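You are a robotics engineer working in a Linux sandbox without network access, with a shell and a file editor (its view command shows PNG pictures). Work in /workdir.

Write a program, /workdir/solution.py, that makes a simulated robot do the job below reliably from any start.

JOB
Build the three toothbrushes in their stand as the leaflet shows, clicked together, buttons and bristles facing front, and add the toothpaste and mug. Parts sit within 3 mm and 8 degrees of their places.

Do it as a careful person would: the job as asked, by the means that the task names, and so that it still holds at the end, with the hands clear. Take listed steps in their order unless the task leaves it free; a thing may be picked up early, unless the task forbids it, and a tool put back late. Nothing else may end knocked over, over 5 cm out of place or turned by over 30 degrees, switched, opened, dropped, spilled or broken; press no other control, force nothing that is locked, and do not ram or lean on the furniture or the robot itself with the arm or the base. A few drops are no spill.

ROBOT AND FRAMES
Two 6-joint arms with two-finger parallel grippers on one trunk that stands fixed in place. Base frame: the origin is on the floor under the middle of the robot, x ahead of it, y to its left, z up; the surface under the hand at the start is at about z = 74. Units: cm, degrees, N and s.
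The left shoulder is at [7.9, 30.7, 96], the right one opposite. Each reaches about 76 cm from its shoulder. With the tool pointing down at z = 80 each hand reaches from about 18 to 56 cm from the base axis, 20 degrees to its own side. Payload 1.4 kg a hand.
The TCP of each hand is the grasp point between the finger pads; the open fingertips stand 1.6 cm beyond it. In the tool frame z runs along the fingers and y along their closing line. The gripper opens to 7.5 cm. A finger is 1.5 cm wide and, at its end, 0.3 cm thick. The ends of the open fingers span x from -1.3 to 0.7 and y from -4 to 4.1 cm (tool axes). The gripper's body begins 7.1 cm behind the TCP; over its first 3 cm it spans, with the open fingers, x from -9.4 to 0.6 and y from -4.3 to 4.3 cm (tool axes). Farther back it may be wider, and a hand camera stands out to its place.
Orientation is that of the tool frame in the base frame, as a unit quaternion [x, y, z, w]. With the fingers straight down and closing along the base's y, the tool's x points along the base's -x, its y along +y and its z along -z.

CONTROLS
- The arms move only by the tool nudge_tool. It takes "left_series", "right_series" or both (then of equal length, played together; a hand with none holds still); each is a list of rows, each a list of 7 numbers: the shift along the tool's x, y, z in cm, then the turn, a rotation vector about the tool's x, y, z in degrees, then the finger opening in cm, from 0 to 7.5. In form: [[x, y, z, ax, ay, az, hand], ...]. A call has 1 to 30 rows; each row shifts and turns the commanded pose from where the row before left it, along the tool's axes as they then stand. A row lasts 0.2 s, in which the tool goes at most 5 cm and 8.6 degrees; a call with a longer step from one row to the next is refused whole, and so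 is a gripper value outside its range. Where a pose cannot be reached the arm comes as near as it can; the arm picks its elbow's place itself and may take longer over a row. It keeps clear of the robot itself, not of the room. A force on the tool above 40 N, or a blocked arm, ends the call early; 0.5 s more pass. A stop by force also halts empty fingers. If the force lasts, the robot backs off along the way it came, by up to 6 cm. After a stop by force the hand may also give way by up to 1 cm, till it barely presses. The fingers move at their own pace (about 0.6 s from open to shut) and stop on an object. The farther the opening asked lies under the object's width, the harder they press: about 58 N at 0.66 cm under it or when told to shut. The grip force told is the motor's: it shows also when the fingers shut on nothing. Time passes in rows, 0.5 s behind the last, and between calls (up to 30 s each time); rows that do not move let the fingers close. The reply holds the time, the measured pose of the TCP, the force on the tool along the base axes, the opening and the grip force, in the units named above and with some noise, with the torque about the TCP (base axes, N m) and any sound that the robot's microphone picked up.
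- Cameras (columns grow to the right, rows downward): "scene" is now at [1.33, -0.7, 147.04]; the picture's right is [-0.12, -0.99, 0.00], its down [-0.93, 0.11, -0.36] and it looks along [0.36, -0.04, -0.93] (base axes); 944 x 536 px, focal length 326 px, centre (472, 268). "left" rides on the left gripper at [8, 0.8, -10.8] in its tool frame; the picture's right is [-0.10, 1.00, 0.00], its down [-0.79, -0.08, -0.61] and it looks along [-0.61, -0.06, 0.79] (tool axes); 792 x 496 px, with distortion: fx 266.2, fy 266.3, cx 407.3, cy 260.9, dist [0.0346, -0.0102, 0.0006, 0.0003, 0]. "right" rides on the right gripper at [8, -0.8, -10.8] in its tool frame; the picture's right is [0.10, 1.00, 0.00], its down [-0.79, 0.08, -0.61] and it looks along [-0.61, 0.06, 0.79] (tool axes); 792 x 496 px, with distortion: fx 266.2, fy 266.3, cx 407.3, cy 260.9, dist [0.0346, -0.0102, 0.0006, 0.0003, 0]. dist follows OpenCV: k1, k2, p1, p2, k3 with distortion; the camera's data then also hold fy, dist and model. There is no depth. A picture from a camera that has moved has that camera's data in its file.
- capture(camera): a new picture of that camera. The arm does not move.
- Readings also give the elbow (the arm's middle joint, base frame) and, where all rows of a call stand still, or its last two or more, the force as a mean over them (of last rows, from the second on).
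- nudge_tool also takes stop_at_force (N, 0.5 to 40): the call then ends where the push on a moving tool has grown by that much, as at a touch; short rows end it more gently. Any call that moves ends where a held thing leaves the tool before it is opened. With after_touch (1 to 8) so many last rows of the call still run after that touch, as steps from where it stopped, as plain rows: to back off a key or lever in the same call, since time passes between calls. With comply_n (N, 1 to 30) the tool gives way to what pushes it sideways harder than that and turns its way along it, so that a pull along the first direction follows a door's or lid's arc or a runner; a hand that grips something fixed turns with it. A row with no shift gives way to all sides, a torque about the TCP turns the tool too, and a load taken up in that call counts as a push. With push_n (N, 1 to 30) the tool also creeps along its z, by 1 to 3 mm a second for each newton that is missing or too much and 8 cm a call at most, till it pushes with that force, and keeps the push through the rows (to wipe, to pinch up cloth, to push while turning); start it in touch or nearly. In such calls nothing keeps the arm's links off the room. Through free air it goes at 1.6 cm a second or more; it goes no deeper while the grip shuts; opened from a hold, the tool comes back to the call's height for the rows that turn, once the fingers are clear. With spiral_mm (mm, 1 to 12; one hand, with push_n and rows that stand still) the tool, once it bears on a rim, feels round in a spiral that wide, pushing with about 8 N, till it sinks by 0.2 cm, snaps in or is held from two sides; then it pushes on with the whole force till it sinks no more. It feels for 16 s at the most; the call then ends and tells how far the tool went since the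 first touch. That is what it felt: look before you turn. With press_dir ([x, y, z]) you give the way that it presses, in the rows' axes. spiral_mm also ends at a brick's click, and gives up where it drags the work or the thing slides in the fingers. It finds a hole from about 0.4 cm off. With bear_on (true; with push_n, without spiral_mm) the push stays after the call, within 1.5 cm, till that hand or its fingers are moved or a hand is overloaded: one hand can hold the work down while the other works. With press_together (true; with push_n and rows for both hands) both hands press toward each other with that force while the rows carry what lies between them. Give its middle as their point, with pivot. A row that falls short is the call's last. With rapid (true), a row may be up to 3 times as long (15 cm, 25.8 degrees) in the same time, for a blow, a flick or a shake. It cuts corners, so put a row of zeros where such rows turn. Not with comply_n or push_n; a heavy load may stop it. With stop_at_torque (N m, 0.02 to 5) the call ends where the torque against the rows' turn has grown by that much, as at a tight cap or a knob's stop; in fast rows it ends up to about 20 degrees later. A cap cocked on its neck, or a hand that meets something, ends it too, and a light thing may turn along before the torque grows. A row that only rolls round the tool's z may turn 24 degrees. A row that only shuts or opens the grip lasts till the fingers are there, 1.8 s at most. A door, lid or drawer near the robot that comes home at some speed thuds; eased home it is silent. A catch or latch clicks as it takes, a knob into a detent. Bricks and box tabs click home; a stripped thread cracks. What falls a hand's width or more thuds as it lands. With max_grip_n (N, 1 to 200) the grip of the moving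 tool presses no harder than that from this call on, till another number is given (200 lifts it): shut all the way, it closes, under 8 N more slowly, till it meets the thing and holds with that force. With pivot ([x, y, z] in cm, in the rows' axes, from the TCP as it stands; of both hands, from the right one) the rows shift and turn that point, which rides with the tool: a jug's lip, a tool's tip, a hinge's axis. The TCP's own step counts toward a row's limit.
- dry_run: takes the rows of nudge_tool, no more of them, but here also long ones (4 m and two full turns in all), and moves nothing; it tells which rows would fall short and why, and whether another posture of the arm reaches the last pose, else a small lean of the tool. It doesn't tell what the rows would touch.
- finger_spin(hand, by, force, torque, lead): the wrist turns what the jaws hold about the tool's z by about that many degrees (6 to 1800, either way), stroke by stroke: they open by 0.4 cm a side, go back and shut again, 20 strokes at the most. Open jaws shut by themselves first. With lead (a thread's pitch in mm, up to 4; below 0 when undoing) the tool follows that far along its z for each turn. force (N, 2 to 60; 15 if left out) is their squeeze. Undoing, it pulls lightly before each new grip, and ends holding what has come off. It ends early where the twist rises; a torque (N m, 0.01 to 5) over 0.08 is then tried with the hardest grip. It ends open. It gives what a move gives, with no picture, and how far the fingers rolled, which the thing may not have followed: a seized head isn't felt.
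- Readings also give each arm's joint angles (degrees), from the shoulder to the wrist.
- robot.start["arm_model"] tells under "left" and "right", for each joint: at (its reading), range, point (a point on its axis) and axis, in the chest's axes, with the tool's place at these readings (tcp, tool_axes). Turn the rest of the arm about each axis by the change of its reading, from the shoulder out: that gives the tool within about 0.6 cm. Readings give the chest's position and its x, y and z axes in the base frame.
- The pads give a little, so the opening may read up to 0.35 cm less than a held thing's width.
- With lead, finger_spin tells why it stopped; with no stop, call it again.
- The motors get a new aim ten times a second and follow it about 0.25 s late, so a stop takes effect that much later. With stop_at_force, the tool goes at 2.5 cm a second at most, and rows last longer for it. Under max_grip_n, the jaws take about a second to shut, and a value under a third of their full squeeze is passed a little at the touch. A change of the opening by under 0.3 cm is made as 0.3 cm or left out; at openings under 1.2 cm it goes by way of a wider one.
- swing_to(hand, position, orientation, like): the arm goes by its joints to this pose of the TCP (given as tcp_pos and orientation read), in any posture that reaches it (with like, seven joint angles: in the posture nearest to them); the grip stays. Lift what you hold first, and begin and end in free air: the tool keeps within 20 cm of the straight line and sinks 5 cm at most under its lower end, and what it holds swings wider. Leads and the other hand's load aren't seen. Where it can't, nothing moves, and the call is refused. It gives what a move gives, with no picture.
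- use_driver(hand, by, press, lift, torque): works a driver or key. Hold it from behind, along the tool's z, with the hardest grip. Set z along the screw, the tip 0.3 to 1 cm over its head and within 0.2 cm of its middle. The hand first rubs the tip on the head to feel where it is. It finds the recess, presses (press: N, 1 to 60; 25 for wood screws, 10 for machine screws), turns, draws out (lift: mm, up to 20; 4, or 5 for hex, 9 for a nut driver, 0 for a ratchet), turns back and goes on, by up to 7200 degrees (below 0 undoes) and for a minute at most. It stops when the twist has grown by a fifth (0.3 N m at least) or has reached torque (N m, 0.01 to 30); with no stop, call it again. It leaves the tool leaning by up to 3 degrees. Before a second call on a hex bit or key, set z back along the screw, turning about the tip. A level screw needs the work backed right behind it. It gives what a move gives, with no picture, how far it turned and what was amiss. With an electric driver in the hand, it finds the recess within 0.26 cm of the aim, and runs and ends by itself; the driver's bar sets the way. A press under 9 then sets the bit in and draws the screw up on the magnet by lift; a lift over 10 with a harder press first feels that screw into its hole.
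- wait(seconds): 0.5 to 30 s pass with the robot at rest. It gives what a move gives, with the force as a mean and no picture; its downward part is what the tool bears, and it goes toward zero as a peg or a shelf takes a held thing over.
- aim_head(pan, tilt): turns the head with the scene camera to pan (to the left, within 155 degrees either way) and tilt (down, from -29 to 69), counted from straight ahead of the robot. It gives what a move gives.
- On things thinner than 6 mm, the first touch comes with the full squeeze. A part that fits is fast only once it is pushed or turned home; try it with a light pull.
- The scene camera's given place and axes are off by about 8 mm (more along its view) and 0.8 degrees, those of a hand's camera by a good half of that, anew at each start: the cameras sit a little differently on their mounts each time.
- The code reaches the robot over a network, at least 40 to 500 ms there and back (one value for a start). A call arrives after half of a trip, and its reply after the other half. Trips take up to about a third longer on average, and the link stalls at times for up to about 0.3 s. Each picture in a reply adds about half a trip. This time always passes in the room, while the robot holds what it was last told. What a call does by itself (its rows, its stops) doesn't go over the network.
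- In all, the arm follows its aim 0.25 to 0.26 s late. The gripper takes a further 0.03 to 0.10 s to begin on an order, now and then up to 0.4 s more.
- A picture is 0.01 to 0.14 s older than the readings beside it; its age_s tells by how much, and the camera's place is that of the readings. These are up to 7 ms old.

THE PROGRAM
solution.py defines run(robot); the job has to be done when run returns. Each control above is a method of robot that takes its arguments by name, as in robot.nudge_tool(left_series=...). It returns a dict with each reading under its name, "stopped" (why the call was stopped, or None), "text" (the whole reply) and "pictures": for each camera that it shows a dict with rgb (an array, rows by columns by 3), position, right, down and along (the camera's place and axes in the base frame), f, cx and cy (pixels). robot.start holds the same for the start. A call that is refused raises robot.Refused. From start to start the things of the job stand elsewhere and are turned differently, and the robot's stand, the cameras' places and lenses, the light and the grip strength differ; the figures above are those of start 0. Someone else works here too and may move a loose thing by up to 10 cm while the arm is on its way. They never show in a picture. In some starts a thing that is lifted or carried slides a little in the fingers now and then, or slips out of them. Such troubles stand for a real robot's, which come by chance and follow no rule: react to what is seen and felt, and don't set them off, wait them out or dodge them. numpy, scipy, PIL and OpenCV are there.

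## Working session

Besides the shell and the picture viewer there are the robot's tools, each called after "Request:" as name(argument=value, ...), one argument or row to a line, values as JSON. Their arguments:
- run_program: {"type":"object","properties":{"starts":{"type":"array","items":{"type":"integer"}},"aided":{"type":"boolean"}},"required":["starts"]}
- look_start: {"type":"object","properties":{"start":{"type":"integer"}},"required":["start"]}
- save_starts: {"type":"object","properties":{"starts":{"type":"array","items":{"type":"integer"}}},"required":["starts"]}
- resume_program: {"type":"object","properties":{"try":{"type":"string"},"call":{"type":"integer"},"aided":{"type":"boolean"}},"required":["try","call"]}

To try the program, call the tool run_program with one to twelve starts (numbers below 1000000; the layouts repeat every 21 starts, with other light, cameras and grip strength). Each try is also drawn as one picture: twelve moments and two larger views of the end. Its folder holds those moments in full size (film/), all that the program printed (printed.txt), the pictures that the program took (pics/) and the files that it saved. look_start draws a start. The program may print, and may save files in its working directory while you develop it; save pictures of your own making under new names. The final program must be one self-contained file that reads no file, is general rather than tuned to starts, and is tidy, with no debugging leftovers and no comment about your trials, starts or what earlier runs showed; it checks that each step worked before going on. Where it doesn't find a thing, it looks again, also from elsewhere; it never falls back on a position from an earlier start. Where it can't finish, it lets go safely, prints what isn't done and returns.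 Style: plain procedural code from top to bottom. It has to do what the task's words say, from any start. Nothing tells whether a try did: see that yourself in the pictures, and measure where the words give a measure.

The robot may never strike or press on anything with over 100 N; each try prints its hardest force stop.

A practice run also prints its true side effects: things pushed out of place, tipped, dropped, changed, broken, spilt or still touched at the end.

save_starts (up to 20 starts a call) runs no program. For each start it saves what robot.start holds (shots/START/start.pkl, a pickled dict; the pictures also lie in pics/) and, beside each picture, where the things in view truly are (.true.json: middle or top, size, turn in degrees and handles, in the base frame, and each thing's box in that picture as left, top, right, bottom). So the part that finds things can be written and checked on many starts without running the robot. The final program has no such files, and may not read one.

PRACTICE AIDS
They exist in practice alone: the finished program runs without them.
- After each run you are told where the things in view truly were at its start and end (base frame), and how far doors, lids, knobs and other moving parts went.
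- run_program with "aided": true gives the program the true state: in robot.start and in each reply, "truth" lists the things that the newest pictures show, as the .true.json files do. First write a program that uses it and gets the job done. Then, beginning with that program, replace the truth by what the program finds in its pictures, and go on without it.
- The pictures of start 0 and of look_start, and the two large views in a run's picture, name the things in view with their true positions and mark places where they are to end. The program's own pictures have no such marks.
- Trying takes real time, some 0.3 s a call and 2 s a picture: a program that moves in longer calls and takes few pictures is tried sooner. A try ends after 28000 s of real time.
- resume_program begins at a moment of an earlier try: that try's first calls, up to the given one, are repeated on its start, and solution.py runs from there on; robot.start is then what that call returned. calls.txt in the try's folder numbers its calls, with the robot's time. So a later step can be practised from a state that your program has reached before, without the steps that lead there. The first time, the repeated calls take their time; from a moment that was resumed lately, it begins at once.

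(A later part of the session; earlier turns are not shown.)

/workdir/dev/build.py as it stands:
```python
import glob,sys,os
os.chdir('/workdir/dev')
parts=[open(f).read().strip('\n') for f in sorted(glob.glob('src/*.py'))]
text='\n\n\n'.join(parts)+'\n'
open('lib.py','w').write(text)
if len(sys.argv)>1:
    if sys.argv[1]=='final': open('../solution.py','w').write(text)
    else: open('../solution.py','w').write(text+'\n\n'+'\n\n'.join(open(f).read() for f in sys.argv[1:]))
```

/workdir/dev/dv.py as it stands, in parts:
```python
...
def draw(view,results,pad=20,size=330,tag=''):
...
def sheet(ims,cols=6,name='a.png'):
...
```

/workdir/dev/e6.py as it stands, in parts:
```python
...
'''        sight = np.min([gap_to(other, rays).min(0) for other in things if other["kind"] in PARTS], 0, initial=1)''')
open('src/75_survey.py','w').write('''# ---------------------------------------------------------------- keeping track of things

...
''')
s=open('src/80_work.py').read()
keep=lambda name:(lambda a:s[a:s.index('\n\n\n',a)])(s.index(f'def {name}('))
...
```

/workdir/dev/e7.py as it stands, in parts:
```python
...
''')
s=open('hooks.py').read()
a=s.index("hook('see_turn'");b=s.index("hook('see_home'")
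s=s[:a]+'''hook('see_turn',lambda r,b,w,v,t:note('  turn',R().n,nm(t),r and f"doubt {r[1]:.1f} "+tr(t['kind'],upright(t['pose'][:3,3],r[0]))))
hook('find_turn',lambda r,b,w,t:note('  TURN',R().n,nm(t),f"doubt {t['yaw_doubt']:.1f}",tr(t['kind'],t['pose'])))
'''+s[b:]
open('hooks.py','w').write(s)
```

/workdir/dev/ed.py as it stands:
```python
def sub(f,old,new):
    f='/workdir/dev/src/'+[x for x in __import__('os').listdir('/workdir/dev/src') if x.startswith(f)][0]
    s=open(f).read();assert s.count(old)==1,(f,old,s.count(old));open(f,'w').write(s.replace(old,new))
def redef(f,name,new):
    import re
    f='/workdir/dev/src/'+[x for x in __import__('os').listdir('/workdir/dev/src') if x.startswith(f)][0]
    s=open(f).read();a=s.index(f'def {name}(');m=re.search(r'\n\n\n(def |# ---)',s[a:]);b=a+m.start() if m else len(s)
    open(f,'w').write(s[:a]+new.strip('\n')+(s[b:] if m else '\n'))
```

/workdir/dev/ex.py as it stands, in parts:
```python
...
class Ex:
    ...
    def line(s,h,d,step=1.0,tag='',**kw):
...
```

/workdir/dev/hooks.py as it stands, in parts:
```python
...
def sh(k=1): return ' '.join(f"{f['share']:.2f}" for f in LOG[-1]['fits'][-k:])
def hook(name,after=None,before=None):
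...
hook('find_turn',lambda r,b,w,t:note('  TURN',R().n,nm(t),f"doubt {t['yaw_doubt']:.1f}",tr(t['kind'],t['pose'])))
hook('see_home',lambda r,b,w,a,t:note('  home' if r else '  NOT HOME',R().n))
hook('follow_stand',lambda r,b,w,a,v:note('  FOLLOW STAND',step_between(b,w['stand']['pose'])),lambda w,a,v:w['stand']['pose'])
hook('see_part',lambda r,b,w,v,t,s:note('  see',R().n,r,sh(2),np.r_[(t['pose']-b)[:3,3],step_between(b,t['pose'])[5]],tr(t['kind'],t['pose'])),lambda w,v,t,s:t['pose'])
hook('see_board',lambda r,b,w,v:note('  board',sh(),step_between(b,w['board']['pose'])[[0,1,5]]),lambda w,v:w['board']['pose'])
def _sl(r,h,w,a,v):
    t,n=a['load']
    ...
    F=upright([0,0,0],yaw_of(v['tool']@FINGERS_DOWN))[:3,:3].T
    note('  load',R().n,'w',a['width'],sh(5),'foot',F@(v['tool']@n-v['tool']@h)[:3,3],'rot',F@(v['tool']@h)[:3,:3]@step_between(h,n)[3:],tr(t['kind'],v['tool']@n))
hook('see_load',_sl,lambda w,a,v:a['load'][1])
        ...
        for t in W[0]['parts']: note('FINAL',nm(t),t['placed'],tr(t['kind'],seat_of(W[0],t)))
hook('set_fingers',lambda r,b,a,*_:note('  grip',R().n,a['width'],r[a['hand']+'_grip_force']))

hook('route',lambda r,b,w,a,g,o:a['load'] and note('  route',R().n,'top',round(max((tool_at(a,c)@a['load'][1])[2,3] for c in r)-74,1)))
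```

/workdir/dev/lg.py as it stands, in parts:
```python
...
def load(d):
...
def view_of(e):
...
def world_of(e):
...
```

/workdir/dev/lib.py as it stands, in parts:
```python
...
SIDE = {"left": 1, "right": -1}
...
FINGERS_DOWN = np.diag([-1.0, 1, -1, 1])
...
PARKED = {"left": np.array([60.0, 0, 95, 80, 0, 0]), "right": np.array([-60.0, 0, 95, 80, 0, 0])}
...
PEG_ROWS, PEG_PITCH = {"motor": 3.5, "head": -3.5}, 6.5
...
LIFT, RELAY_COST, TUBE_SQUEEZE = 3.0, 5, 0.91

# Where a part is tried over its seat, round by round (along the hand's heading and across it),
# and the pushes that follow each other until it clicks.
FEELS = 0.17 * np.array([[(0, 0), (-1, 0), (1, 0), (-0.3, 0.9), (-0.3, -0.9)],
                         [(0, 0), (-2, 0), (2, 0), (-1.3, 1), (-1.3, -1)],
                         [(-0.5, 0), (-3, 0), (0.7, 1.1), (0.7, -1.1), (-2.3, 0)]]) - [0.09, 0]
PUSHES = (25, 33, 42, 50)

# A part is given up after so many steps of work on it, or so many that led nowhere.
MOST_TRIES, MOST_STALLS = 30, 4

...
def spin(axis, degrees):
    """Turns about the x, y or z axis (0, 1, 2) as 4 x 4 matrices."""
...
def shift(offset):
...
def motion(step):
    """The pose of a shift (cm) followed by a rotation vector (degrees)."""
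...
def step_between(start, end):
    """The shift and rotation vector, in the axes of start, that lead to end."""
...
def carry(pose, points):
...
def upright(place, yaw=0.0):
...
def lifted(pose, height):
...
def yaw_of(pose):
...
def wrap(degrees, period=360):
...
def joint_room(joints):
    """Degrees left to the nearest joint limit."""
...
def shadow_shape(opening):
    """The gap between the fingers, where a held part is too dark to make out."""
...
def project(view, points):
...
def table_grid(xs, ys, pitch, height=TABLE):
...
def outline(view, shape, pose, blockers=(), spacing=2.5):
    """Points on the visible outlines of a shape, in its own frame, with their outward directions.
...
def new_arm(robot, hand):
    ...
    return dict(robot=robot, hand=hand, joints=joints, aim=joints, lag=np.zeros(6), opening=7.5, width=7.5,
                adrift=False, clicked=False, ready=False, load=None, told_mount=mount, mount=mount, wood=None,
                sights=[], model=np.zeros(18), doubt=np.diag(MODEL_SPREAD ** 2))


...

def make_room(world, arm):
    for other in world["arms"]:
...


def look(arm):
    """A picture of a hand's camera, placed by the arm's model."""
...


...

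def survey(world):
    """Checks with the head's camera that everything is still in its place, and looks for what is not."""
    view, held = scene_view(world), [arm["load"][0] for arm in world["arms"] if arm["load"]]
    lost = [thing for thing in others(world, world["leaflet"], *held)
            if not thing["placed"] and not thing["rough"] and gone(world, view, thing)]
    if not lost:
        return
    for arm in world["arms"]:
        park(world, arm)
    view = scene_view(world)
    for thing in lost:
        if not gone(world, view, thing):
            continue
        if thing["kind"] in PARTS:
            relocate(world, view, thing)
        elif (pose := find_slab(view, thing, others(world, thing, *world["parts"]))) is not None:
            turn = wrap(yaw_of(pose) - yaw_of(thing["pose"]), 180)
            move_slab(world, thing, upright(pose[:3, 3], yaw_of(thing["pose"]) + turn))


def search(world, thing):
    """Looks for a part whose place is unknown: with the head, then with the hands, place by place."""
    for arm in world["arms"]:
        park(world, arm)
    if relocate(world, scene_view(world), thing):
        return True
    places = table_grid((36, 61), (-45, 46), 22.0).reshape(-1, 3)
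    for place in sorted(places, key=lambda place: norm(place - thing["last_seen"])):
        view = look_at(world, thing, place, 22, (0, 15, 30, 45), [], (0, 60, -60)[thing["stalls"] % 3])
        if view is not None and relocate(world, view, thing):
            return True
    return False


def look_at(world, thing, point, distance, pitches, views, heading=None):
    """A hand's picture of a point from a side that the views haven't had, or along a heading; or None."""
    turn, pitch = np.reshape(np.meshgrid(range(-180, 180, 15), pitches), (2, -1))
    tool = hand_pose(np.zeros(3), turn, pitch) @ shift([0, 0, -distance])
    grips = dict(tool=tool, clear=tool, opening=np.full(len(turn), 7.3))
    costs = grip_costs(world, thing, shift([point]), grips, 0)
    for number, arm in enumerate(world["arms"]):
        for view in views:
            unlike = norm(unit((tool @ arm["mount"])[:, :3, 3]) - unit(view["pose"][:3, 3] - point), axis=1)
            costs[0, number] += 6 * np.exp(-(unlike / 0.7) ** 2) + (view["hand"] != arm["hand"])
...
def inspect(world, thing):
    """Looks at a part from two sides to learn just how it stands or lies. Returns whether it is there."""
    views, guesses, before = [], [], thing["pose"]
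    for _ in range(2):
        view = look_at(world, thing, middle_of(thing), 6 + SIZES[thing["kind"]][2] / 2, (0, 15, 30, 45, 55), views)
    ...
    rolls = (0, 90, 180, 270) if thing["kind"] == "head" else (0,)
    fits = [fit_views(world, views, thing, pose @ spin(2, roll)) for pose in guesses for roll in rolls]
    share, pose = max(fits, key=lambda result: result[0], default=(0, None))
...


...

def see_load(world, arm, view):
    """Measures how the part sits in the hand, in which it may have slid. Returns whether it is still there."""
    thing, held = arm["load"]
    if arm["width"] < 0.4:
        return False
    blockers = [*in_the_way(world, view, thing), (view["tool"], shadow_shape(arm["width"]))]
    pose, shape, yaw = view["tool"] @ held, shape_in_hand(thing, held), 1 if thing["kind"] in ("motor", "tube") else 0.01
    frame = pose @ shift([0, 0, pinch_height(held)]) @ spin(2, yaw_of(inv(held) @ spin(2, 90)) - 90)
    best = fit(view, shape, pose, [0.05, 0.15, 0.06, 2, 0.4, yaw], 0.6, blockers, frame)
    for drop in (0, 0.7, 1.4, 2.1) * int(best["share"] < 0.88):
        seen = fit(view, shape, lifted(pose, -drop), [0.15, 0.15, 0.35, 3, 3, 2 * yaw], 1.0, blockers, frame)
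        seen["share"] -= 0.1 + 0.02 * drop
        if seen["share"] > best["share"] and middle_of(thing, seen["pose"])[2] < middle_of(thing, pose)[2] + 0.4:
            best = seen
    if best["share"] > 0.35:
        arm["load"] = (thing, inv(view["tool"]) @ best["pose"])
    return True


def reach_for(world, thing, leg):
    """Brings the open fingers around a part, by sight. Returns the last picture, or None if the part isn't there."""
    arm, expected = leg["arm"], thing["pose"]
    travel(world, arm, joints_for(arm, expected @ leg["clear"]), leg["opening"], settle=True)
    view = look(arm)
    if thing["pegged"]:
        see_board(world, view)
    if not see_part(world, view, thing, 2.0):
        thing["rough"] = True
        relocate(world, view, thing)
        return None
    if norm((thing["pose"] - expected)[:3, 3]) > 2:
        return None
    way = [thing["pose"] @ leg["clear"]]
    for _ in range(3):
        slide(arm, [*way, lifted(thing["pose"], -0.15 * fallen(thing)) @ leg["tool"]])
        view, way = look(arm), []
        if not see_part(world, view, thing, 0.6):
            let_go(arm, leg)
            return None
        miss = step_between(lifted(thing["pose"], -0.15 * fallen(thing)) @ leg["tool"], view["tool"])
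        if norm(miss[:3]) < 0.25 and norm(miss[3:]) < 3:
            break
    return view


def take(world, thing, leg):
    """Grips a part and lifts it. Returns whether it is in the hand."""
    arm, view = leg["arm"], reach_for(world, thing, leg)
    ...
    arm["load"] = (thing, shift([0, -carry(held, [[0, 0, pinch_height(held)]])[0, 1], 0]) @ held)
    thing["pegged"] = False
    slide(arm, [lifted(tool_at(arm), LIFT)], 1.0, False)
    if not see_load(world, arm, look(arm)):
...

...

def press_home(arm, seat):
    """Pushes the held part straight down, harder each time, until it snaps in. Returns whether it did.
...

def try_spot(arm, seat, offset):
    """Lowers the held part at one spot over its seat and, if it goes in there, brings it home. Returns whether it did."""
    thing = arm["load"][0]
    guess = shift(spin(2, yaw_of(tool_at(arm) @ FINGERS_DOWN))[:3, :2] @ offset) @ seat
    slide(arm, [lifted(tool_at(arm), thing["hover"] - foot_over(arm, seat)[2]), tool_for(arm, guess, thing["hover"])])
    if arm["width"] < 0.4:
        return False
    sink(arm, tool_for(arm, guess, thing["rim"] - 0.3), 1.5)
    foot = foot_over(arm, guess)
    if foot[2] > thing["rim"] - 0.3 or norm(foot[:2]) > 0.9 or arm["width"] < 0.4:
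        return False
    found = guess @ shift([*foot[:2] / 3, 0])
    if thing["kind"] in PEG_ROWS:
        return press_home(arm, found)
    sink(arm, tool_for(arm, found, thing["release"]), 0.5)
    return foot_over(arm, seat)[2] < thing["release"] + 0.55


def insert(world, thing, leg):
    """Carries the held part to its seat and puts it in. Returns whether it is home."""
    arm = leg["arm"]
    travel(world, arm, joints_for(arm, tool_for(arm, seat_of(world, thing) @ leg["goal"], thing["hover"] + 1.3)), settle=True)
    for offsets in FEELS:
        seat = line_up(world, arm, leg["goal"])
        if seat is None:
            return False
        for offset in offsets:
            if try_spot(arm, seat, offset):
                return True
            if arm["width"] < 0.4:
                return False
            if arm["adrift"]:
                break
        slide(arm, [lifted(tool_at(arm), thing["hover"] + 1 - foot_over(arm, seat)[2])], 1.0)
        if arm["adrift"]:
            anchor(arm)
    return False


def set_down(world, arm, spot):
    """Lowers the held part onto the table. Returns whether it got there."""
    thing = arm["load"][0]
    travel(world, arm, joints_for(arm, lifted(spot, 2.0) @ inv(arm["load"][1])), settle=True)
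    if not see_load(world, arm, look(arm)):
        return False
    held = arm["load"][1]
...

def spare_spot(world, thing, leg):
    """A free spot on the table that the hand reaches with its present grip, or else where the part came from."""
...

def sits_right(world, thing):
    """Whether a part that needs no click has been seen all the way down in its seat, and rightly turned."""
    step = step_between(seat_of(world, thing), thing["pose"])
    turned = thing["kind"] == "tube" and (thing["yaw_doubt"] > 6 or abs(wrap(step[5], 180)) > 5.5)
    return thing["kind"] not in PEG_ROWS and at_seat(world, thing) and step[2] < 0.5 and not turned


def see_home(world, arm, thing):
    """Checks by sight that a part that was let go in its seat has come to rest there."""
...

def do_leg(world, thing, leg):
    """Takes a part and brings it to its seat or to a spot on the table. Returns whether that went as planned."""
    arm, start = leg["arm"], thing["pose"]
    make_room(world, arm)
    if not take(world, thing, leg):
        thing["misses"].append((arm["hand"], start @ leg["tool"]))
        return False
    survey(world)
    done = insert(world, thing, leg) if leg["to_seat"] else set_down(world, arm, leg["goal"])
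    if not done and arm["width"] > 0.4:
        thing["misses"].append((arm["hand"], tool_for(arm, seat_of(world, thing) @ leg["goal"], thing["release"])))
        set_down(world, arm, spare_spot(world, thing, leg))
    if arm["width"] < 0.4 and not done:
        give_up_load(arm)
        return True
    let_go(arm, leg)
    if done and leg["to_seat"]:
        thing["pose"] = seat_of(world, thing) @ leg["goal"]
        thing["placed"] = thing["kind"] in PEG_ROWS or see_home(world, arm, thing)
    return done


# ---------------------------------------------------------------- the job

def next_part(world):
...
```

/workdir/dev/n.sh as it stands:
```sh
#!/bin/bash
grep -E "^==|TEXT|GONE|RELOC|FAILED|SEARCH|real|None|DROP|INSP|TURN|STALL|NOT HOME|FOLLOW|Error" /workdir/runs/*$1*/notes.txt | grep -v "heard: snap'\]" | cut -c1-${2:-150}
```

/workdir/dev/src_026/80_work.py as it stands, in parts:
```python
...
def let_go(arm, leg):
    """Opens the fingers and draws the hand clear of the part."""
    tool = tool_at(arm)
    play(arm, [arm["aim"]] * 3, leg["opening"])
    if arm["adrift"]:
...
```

```bash
cd /workdir/dev; cat > e10.py <<'E'
from ed import *
redef('80','see_load','''
def see_load(world, arm, view):
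    """Measures how the part sits in the hand. Returns whether it is still there.

    A part that fits badly may have slid down or swung between the pads; that is believed only as
    far as the picture settles it.
    """
    thing, held = arm["load"]
    if arm["width"] < 0.4:
        return False
    blockers = [*in_the_way(world, view, thing), (view["tool"], shadow_shape(arm["width"]))]
    pose, shape, yaw = view["tool"] @ held, shape_in_hand(thing, held), 1 if thing["kind"] in ("motor", "tube") else 0.01
    frame = pose @ shift([0, 0, pinch_height(held)]) @ spin(2, yaw_of(inv(held) @ spin(2, 90)) - 90)
    best, spread = fit(view, shape, pose, [0.05, 0.15, 0.06, 2, 0.4, yaw], 0.6, blockers, frame), np.array(SLIP_SPREAD)
    for drop, swing in SLIPS * int(best["share"] < 0.88):
        slipped = lifted(frame, -drop) @ spin(1, swing)
        seen = fit(view, shape, slipped @ inv(frame) @ pose, spread, 1.0, blockers, slipped)
        if seen["count"]:
            step, doubt = step_between(frame, seen["pose"] @ inv(pose) @ frame), narrowed(spread, seen)
            seen["share"] -= 0.1 + 0.02 * drop + 0.007 * abs(step[4]) * doubt[4]
            if seen["share"] > best["share"] and doubt[2] < 0.16 and (frame[:3, :3] @ step[:3])[2] < 0.4:
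                best = seen
    if best["share"] > 0.35:
        arm["load"] = (thing, inv(view["tool"]) @ best["pose"])
    return True
''')
sub('00','''# Where a part is tried''','''# How far a part may have slid down and swung in the fingers, and the spread around each guess.
SLIPS = [(0, 0), (0.7, 0), (1.4, 0), (2.1, 0), (0, 8), (0, -8), (0, 16), (0, -16), (0, 24), (0, -24)]
SLIP_SPREAD = (0.15, 0.15, 0.35, 3, 3, 1)

# Where a part is tried''')
redef('80','reach_for','''
def reach_for(world, thing, leg):
    """Brings the open fingers around a part, by sight. Returns the last picture, or None if that failed."""
    arm, expected = leg["arm"], thing["pose"]
    if not travel(world, arm, joints_for(arm, expected @ leg["clear"]), leg["opening"], settle=True):
        return None
    view = look(arm)
    if thing["pegged"]:
        see_board(world, view)
    if not see_part(world, view, thing, 2.0):
        thing["rough"] = True
        relocate(world, view, thing)
        return None
    if norm((thing["pose"] - expected)[:3, 3]) > 2:
        return None
    way = [thing["pose"] @ leg["clear"]]
    for allowed in (1, 1, 1.5, 2.5):
        if not slide(arm, [*way, lifted(thing["pose"], -0.15 * fallen(thing)) @ leg["tool"]]):
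            break
        view, way = look(arm), []
        if not see_part(world, view, thing, 0.6) and not see_part(world, view, thing, 1.5):
            break
        miss = step_between(lifted(thing["pose"], -0.15 * fallen(thing)) @ leg["tool"], view["tool"])
        if norm(miss[:3]) < 0.25 * allowed and norm(miss[3:]) < 3 * allowed:
            return view
    let_go(arm, leg)
    return None
''')
sub('80','''    thing["pegged"] = False
    slide(arm, [lifted(tool_at(arm), LIFT)], 1.0, False)''','''    thing["pegged"] = arm["clicked"] = False
    slide(arm, [lifted(tool_at(arm), LIFT)], 1.0, False)''')
redef('80','line_up','''
def can_seat(world, arm, seat):
    """Whether the hand has room to bring the part home as it now sits in the fingers."""
    thing = arm["load"][0]
    joints = joints_for(arm, tool_for(arm, seat, thing["release"])[None])
    gaps = clearance(arm, joints, hand_balls(arm["width"]), others(world, thing, base_of(world, thing), world["stand"]))
    return joint_room(joints)[0] > 0 and gaps.min() > 0


def line_up(world, arm, turn):
    """Brings the held part close over its seat. Returns the seat's pose, or None if that failed."""
    thing, seats = arm["load"][0], []
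    for number in range(2):
        view = look(arm)
        if not see_load(world, arm, view):
            return None
        seat = see_seat(world, arm, view)
        if seat is None or norm((seat - seat_of(world, thing))[:2, 3]) > 1.5:
            follow_stand(world, arm, view)
            seat = see_seat(world, arm, view)
        if seat is None or not can_seat(world, arm, seat_of(world, thing) @ turn):
            return None
        seats.append(seat @ turn)
        if number == 0 and not slide(arm, [tool_for(arm, seats[0], thing["hover"])]):
            return None
    return seats[1] @ motion(0.4 * step_between(seats[1], seats[0]))
''')
redef('80','press_home','''
def creep(arm, seat):
    """Lowers the held part under a light push for as long as it gives way. Returns where its foot ends."""
    thing = arm["load"][0]
    height = thing["rim"]
    for _ in range(3):
        sink(arm, tool_for(arm, seat, height - 0.3), 1.5)
        before, height = height, foot_over(arm, seat)[2]
        if not thing["rim"] - DEEP < height < before - 0.2 or arm["clicked"] or arm["adrift"]:
            break
    return foot_over(arm, seat)


def press_home(arm, seat):
    """Pushes the held part straight down, harder each time, until it snaps in. Returns whether it did."""
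    home, newton = joints_for(arm, tool_for(arm, seat, arm["load"][0]["home"])) + arm["lag"], give(arm, 1)
    play(arm, np.linspace(arm["aim"], home + 3 * newton, 7)[1:])
    for push in PUSHES:
        if not arm["clicked"]:
            forces = np.linspace(3, push, 5)
            play(arm, home + np.outer([*forces, *forces[::-1]], newton), rapid=True)
    if not arm["adrift"]:
        play(arm, np.linspace(arm["aim"], home, 4)[1:])
    return arm["clicked"]
''')
sub('00','PUSHES = (25, 33, 42, 50)','PUSHES = (25, 33, 42, 50)\n\n# A brush head that sinks this far under a light push is beside its shaft; other parts are well in.\nDEEP = 1.35')
redef('80','try_spot','''
def try_spot(arm, seat, offset):
    """Lowers the held part at one spot over its seat and, if it goes in there, brings it home. Returns whether it did."""
    thing = arm["load"][0]
    guess = shift(spin(2, yaw_of(tool_at(arm) @ FINGERS_DOWN))[:3, :2] @ offset) @ seat
    way = [lifted(tool_at(arm), thing["hover"] - foot_over(arm, seat)[2]), tool_for(arm, guess, thing["hover"])]
    if not slide(arm, way) or arm["width"] < 0.4:
        return False
    foot = creep(arm, guess)
    beside = norm(foot[:2]) > 0.9 or (thing["kind"] == "head" and foot[2] < thing["rim"] - DEEP)
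    if arm["width"] < 0.4 or ((foot[2] > thing["entered"] or beside) and not arm["clicked"]):
        return False
    found = guess @ shift([*foot[:2] / 3, 0])
    if thing["kind"] in PEG_ROWS:
        return press_home(arm, found)
    sink(arm, tool_for(arm, found, thing["release"]), 0.5)
    return foot_over(arm, seat)[2] < thing["release"] + 0.55
''')
redef('80','insert','''
def insert(world, thing, leg):
    """Carries the held part to its seat and puts it in. Returns the seat as this arm saw it, or None if that failed."""
    arm = leg["arm"]
    over = tool_for(arm, seat_of(world, thing) @ leg["goal"], thing["hover"] + 1.3)
    if not travel(world, arm, joints_for(arm, over), settle=True):
        return None
    for offsets in FEELS:
        seat = line_up(world, arm, leg["goal"])
        if seat is None:
            return None
        for offset in offsets:
            if try_spot(arm, seat, offset):
                return seat
            if arm["width"] < 0.4:
                return None
            if arm["adrift"]:
                break
        slide(arm, [lifted(tool_at(arm), thing["hover"] + 1 - foot_over(arm, seat)[2])], 1.0)
        if arm["adrift"]:
            anchor(arm)
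    return None
''')
sub('80','''    travel(world, arm, joints_for(arm, lifted(spot, 2.0) @ inv(arm["load"][1])), settle=True)
    if not see_load(world, arm, look(arm)):
        return False''','''    arrived = travel(world, arm, joints_for(arm, lifted(spot, 2.0) @ inv(arm["load"][1])), settle=True)
    if not arrived or not see_load(world, arm, look(arm)):
        return False''')
redef('80','spare_spot','''
def put_aside(world, arm, leg):
    """Sets the held part down on a free spot that the hand reaches with its present grip, or else where it came from."""
    thing = arm["load"][0]
    for _ in range(3):
        tool, spots = inv(arm["load"][1]), free_spots(world, thing, fallen(thing))
        grip = dict(tool=tool[None], clear=(tool @ inv(leg["tool"]) @ leg["clear"])[None], opening=np.array([leg["opening"]]))
        costs = grip_costs(world, thing, spots, grip, LIFT)[:, list(SIDE).index(arm["hand"]), 0]
        costs += norm(spots[:, :3, 3] - tool_at(arm)[:3, 3], axis=1) / 20
        spot = spots[costs.argmin()] if np.isfinite(costs).any() else thing["pose"]
        if set_down(world, arm, spot) or arm["width"] < 0.4:
            return
        thing["misses"].append((arm["hand"], spot @ tool))
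''')
redef('80','sits_right','''
def sits_right(world, thing):
    """Whether a part is all the way down in its seat, rightly turned, and has clicked if it has to."""
    step = step_between(seat_of(world, thing), thing["pose"])
    turned = thing["kind"] == "tube" and (thing["yaw_doubt"] > 6 or abs(wrap(step[5], 180)) > 5.5)
    return at_seat(world, thing) and (thing["clicked"] if thing["kind"] in PEG_ROWS else step[2] < 0.5 and not turned)
''')
redef('80','see_home','''
def see_home(world, arm, thing, error):
    """Checks by sight that a part that was let go in its seat has come to rest there.

    error is how far off this arm saw the seat.
    """
    view = look(arm)
    view.update(pose=inv(error) @ view["pose"], robot=[(inv(error) @ pose, shape) for pose, shape in view["robot"]])
    if thing["kind"] == "battery":
        return colour_along(view, thing["pose"], (5.3, 6.0), thing["colour"]) < 0.5
    thing.update(yaw_doubt=4)
    thing["rough"] = not see_part(world, view, thing, 0.8)
    return not thing["rough"] and sits_right(world, thing)
''')
redef('80','do_leg','''
def do_leg(world, thing, leg):
    """Takes a part and brings it to its seat or to a spot on the table. Returns whether that got anywhere."""
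    arm, start = leg["arm"], thing["pose"]
    make_room(world, arm)
    if not take(world, thing, leg):
        thing["misses"].append((arm["hand"], start @ leg["tool"]))
        return False
    survey(world)
    goal = seat_of(world, thing) @ leg["goal"] if leg["to_seat"] else leg["goal"]
    seat = insert(world, thing, leg) if leg["to_seat"] else None
    done = seat is not None if leg["to_seat"] else set_down(world, arm, goal)
    if not done and arm["width"] > 0.4:
        thing["misses"].append((arm["hand"], goal @ leg["tool"]))
        put_aside(world, arm, leg)
    if not done and arm["width"] < 0.4:
        give_up_load(arm)
        return True
    let_go(arm, leg)
    if seat is not None:
        thing.update(pose=seat_of(world, thing) @ leg["goal"], clicked=arm["clicked"])
        thing["placed"] = thing["clicked"] or see_home(world, arm, thing, seat @ inv(thing["pose"]))
    return done
''')
sub('80','''    thing["pegged"] = arm["clicked"] = False''','''    thing["pegged"] = thing["clicked"] = arm["clicked"] = False''')
E
python3 e10.py; python3 build.py; grep -n "reply\|\[\"text\"\]" lib.py
```

```text
209:def read_joints(hand, reply):
210:    """Joint angles from a reply, sharpened by the finer reading of the tool's pose."""
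211:    told, side = reply[hand + "_joint angles"], SIDE[hand]
214:    turn = Rotation.from_quat(reply[hand + "_orientation"]) * Rotation.from_matrix(tool[:3, :3].T)
215:    miss = np.r_[reply[hand + "_tcp_pos"] - tool[:3, 3], turn.as_rotvec(degrees=True)]
575:        reply = arm["robot"].nudge_tool(**{hand + "_series": rows[first:first + 30]}, **options)
576:        arm.update(joints=read_joints(hand, reply), aim=aims[-1], width=reply[hand + "_grip_width"])
577:        arm["clicked"] |= "snap" in reply["text"]
578:        if reply["stopped"] or "out of reach" in reply["text"]:
579:            arm.update(aim=arm["joints"] + (0 if reply["stopped"] else arm["lag"]), adrift=True)
589:        reply = arm["robot"].swing_to(hand=hand, position=tool[:3, 3].tolist(),
594:    arm.update(aim=q, joints=read_joints(hand, reply), lag=np.zeros(6), adrift=bool(reply["stopped"]))
```

```bash
cd /workdir/dev; cat > t66.py <<'E'
from lg import *
R={True:[],False:[]};ims=[]
for d in sorted(glob.glob('/workdir/runs/026_*')):
    if 'start75' in d: continue
    for e in load(d):
        if e['where']!='see_home': continue
        w=world_of(e);c=w['things'][e['extra']['cur']]
        if c['kind'] not in('sleeve','battery'): continue
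        b=[p for p in w['parts'] if p['kind']=='battery' and p['hole']==c['hole']][0];s=base_of(w,b)
        v=view_of(e);s['pose']=seat_of(w,s);b['pose']=None
        f0=fit(v,s['shape'][:2],s['pose'],[.3,.3,.12,.3,.3,.01],1.0,in_the_way(w,v,s));s['pose']=f0['pose']
        P=s['pose']@shift([0,0,.4])
        f=fit(v,b['shape'],P,[.03,.03,.06,.3,.3,.01],0,in_the_way(w,v,b))
        h=fit(v,s['shape'][2:],s['pose'],[.03,.03,.03,.3,.3,.01],0,in_the_way(w,v,s))
        R[c['kind']=='battery'].append((f0['share'],f['share'],f['count'],h['share']))
        if len(R[c['kind']=='battery'])%4==0:
            p=project(v,carry(P,[[0,0,4.5]]))[0];ims.append(draw(v,[dict(line=dict(pixels=np.array([p-35,p+35])),found=[1,1])],0,200,c['kind']))
for k in R: print(k,np.array(R[k]).T.round(2))
sheet(ims,7)
E
python3 t66.py
```

```text
True [[ 0.67  0.57  0.62  0.66  0.69  0.7   0.76  0.88  0.66  0.64  0.72  0.69  0.61  0.7   0.58  0.56  0.58  0.75  0.63  0.61  0.12  0.81  0.71  0.55  0.71]
 [ 0.9   0.56  0.56  0.47  0.89  0.73  0.87  0.69  0.82  0.45  0.8   0.5   0.65  0.79  0.29  0.44  0.36  0.62  0.39  0.26  0.    0.78  0.85  0.49  0.74]
 [17.   11.   10.    8.   17.   12.   17.   11.   16.    8.   12.    9.   11.   13.    5.    7.    7.   12.    6.    4.    0.   11.   14.    7.   12.  ]
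 [ 0.47  0.48  0.47  0.64  0.54  0.59  0.65  0.63  0.58  0.47  0.71  0.67  0.64  0.74  0.57  0.6   0.53  0.77  0.44  0.54  0.    0.83  0.55  0.64  0.58]]
False [[ 0.75  0.79  0.91  0.8   0.6   0.64  0.92  0.7   0.71  0.92  0.71  0.73  0.8   0.9   0.66  0.87  0.73  0.64  0.88  0.72  0.7   0.79  0.85  0.79  0.71  0.79  0.98]
 [ 0.79  0.75  0.71  0.75  0.47  0.42  0.66  0.53  0.52  0.93  0.24  0.86  0.38  0.68  0.77  0.68  0.55  0.42  0.65  0.3   0.35  0.75  0.    0.62  0.48  0.7   0.64]
 [15.   13.   12.   13.    9.    8.   11.    9.    9.   16.    4.   14.    6.   10.   12.   10.   11.    8.   11.    6.    7.   11.    0.    9.    8.   12.   11.  ]
 [ 1.    1.    1.    1.    1.    1.    1.    1.    1.    1.    0.97  1.    1.    1.    1.    1.    1.    0.92  0.91  1.    1.    1.    1.    1.    1.    1.    1.  ]]
```

View /workdir/dev/a.png

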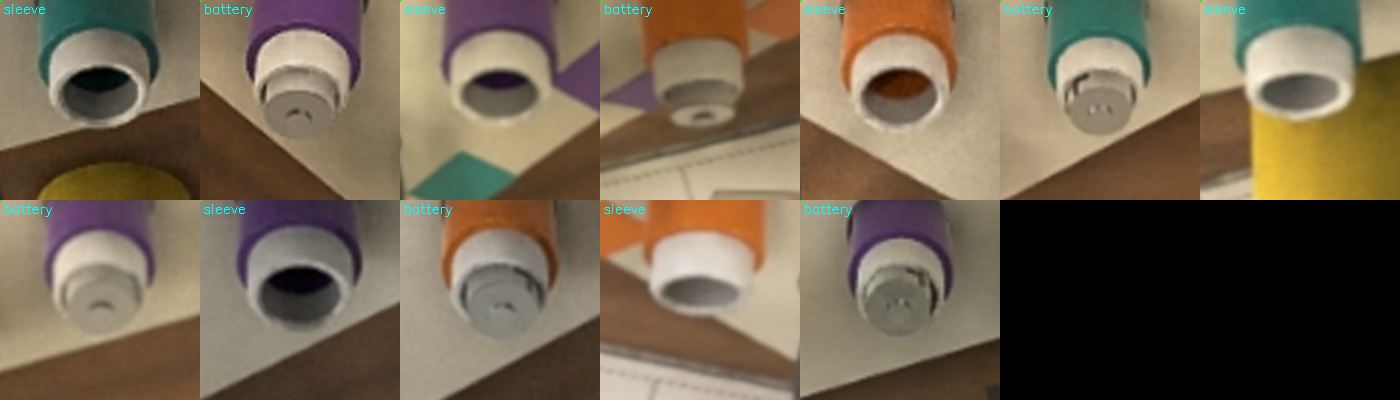

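```bash
cd /workdir/dev; cat > e11.py <<'E'
from ed import *
redef('75','survey','''
def survey(world):
    """Checks with the head's camera that everything is still in its place, and looks for what is not."""
    view, held = scene_view(world), [arm["load"][0] for arm in world["arms"] if arm["load"]]
    lost = [thing for thing in others(world, world["leaflet"], *held) if not thing["rough"] and gone(world, view, thing)]
    if not lost:
        return
    for arm in world["arms"]:
        park(world, arm)
    view = scene_view(world)
    for thing in lost:
        if not gone(world, view, thing):
            continue
        if thing["kind"] in PARTS:
            thing.update(placed=False, rough=True)
            relocate(world, view, thing)
        elif (pose := find_slab(view, thing, others(world, thing, *world["parts"]))) is not None:
            turn = wrap(yaw_of(pose) - yaw_of(thing["pose"]), 180)
            move_slab(world, thing, upright(pose[:3, 3], yaw_of(thing["pose"]) + turn))


def in_sleeve(world, view, battery):
    """Whether a hand's picture shows a battery all the way down in its sleeve: the mouth filled, and no green over it."""
    sleeve = base_of(world, battery)
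    blockers = in_the_way(world, view, sleeve, battery)
    body = fit(view, sleeve["shape"][:2], seat_of(world, sleeve), [0.3, 0.3, 0.12, 0.3, 0.3, 0.01], 1.0, blockers)
    mouth = fit(view, sleeve["shape"][2:], body["pose"], [0.03, 0.03, 0.03, 0.3, 0.3, 0.01], 0, blockers)
    return (body["share"] > 0.45 and 0 < mouth["share"] < 0.87
            and colour_along(view, body["pose"], (5.7, 6.4), battery["colour"]) < 0.5)
''')
redef('75','search','''
def search(world, thing):
    """Looks for a part whose place is unknown: with the head, then with the hands, place by place.

    A battery that was last seen near its sleeve may have dropped into it.
    """
    seat = seat_of(world, thing)
    if thing["kind"] == "battery" and norm(thing["last_seen"][:2] - seat[:2, 3]) < 4:
        view = look_at(world, thing, seat[:3, 3] + [0, 0, 4.5], 5, (15, 30, 45), [])
        if view is not None and in_sleeve(world, view, thing):
            thing.update(pose=seat, rough=False)
            return True
    for arm in world["arms"]:
        park(world, arm)
    if relocate(world, scene_view(world), thing):
        return True
    places = table_grid((36, 61), (-45, 46), 22.0).reshape(-1, 3)
    for place in sorted(places, key=lambda place: norm(place - thing["last_seen"])):
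        view = look_at(world, thing, place, 22, (0, 15, 30, 45), [], (0, 60, -60)[thing["stalls"] % 3])
        if view is not None and relocate(world, view, thing):
            return True
    return False
''')
sub('75','''    views, guesses, before = [], [], thing["pose"]
''','''    views, before = [], thing["pose"]
    guesses = [before] + [seat_of(world, thing)] * int(norm((before - seat_of(world, thing))[:2, 3]) < 8)
''')
sub('75','''for pose in guesses for roll in rolls]''','''for pose in guesses for roll in rolls if views]''')
redef('80','see_home','''
def see_home(world, arm, thing, error):
    """Checks by sight that a part that was let go in its seat has come to rest there.

    error is how far off this arm saw the seat.
    """
    view = look(arm)
    view.update(pose=inv(error) @ view["pose"], robot=[(inv(error) @ pose, shape) for pose, shape in view["robot"]])
    thing["yaw_doubt"] = 4
    there = in_sleeve(world, view, thing) if thing["kind"] == "battery" else see_part(world, view, thing, 0.8)
    thing["rough"] = not there
    return there and sits_right(world, thing)
''')
# the leg lives with the arm
sub('80','''    arm, expected = leg["arm"], thing["pose"]
''','''    arm, expected = leg["arm"], thing["pose"]
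    arm["leg"] = leg
''')
s=open('src/80_work.py').read().replace('let_go(arm, leg)','let_go(arm)').replace('put_aside(world, arm, leg)','put_aside(world, arm)');open('src/80_work.py','w').write(s)
sub('80','''    tool = tool_at(arm)
    play(arm, [arm["aim"]] * 3, leg["opening"])''','''    tool, leg = tool_at(arm), arm["leg"]
    play(arm, [arm["aim"]] * 3, leg["opening"])''')
sub('80','''    thing = arm["load"][0]
    for _ in range(3):
        tool, spots''','''    thing, leg = arm["load"][0], arm["leg"]
    for _ in range(3):
        tool, spots''')
sub('40','ready=False, load=None, told_mount=mount, mount=mount, wood=None,\n                sights','ready=False, leg=None, load=None, told_mount=mount, mount=mount,\n                wood=None, sights')
redef('90','run','''
def work_through(world):
    """Works on one part after another. A step that breaks off counts as one that got nowhere."""
    while True:
        survey(world)
        thing = next_part(world)
        if thing is None:
            return
        thing["tries"] += 1
        try:
            thing["stalls"] += not work_on(world, thing)
        except (world["robot"].Refused, ValueError) as trouble:
            print(f"A step with the {name_of(thing)} broke off: {trouble}")
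            thing["stalls"] += 1
            for arm in world["arms"]:
                if arm["load"]:
                    put_aside(world, arm)
                    let_go(arm)


def name_of(thing):
    return f"{thing.get('hole', '')} {thing['kind']}".strip()


def run(robot):
    world = new_world(robot)
    if get_ready(world):
        work_through(world)
        for arm in world["arms"]:
            park(world, arm)
        work_through(world)
    for arm in world["arms"]:
        park(world, arm)
    left = [name_of(thing) for thing in world["parts"] if not thing["placed"]]
    print("Not in place: " + ", ".join(left) if left else "All parts are in place.")
''')
s=open('hooks.py').read()
s=s.replace("lambda r,b,w,a,t:note('  home'","lambda r,b,w,a,t,e:note('  home'").replace("r,sh(2),np.r_","r,sh(3),np.r_")
s=s.replace("note('  grip',R().n,a['width'],r[a['hand']+'_grip_force'])","note('  grip',R().n,a['width'],R().last[a['hand']+'_grip_force'])")
s=s[:s.index("hook('route'")]+'''hook('route',lambda r,b,w,a,g,o,k:(a['load'] or r[1].min()<1 or k>4) and note('  route' if k<4 and r[1].min()>.3 else '  ROUTE',R().n,k,'top',round(tool_at(a,r[0])[:,2,3].max()-74,1),'gaps',r[1][[0,r[1].argmin(),-1]]))
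hook('can_seat',lambda r,b,*a:r or note('  CANNOT SEAT'))
hook('in_sleeve',lambda r,b,*a:note('  in sleeve',r,sh(2)))
hook('put_aside',None,lambda *a:note('  PUT ASIDE'))
'''
s=s.replace("def _sl(r,h,w,a,v):","def _sl(r,h,w,a,v):").replace("sh(5),'foot'","sh(11),'foot'")
open('hooks.py','w').write(s)
E
python3 e11.py; python3 build.py log.py hooks.py; sed -i 's/FOLLOW|Error/FOLLOW|Error|ROUTE|CANNOT|ASIDE|PRESS False|broke/' n.sh; cat > t67.py <<'E'
from lg import *
# 'gone' scores of placed parts in logged head pictures
import collections
D=collections.defaultdict(list)
for d in sorted(glob.glob('/workdir/runs/026_*')):
    if any(x in d for x in('75','77','78')): continue
    L=load(d);S=pickle.load(open(d+'/scenes.pkl','rb'));fs=sorted((f for f in glob.glob(d+'/pics/*.png') if '/000_' not in f),key=lambda f:int(os.path.basename(f).split('_')[0]))
    for s in S[2:]:
        w=world_of(L[-1])
        for t,(k,c,p,pl) in zip(w['things'],s['things']): t.update(pose=p,placed=pl)
        v=dict(s['view'],rgb=cv2.imread(fs[s['k']])[:,:,::-1].astype(np.float32),robot=[arm_shape(a) for a in s['arms']])
        for t in w['parts']:
            if t['placed']:
                whole=outline(v,t['shape'],t['pose'],(),1.5);line=outline(v,t['shape'],t['pose'],in_the_way(w,v,t),1.5)
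                if len(line['points'])>=max(8,.7*len(whole['points'])): D[t['kind']].append(sweep(v,line,4,1,1.2)[1])
for k in D: print(k,len(D[k]),np.percentile(D[k],[0,2,10,50]))
E
python3 t67.py
```

```text
sleeve 76 [0.46 0.46 0.47 0.54]
motor 104 [0.35 0.39 0.43 0.57]
head 130 [0.31 0.32 0.44 0.65]
mug 17 [0.55 0.55 0.57 0.62]
```

```bash
cd /workdir/dev; cat > e12.py <<'E'
from ed import *
redef('90','run','''
def run(robot):
    world = new_world(robot)
    ready = get_ready(world)
    for _ in range(2 * ready):
        work_through(world)
        make_room(world)
    left = [name_of(thing) for thing in world["parts"] if not thing["placed"]]
    print("Not in place: " + ", ".join(left) if left else "All parts are in place.")
''')
redef('70','park','''
def make_room(world, working=None):
    """Parks the arms, but for one that is to work."""
    for arm in world["arms"]:
        if arm is not working and abs(arm["joints"] - PARKED[arm["hand"]]).max() > 4:
            travel(world, arm, PARKED[arm["hand"]])
''')
s=open('src/70_sight.py').read();a=s.index('def make_room(world, arm):');b=s.index('def look(');open('src/70_sight.py','w').write(s[:a]+s[b:])
s=open('src/75_survey.py').read().replace('''    for arm in world["arms"]:
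        park(world, arm)
''','''    make_room(world)
''');open('src/75_survey.py','w').write(s)
sub('90','        park(world, arm)\n    return any','        make_room(world)\n    return any')
sub('90','''def run(robot):
''','''def run(robot):
    """Does the job, and then goes over it once more with the arms out of the head's view."""
''')
E
python3 e12.py; python3 build.py log.py hooks.py; grep -n "park(" lib.py
```

```text
(no output)
```

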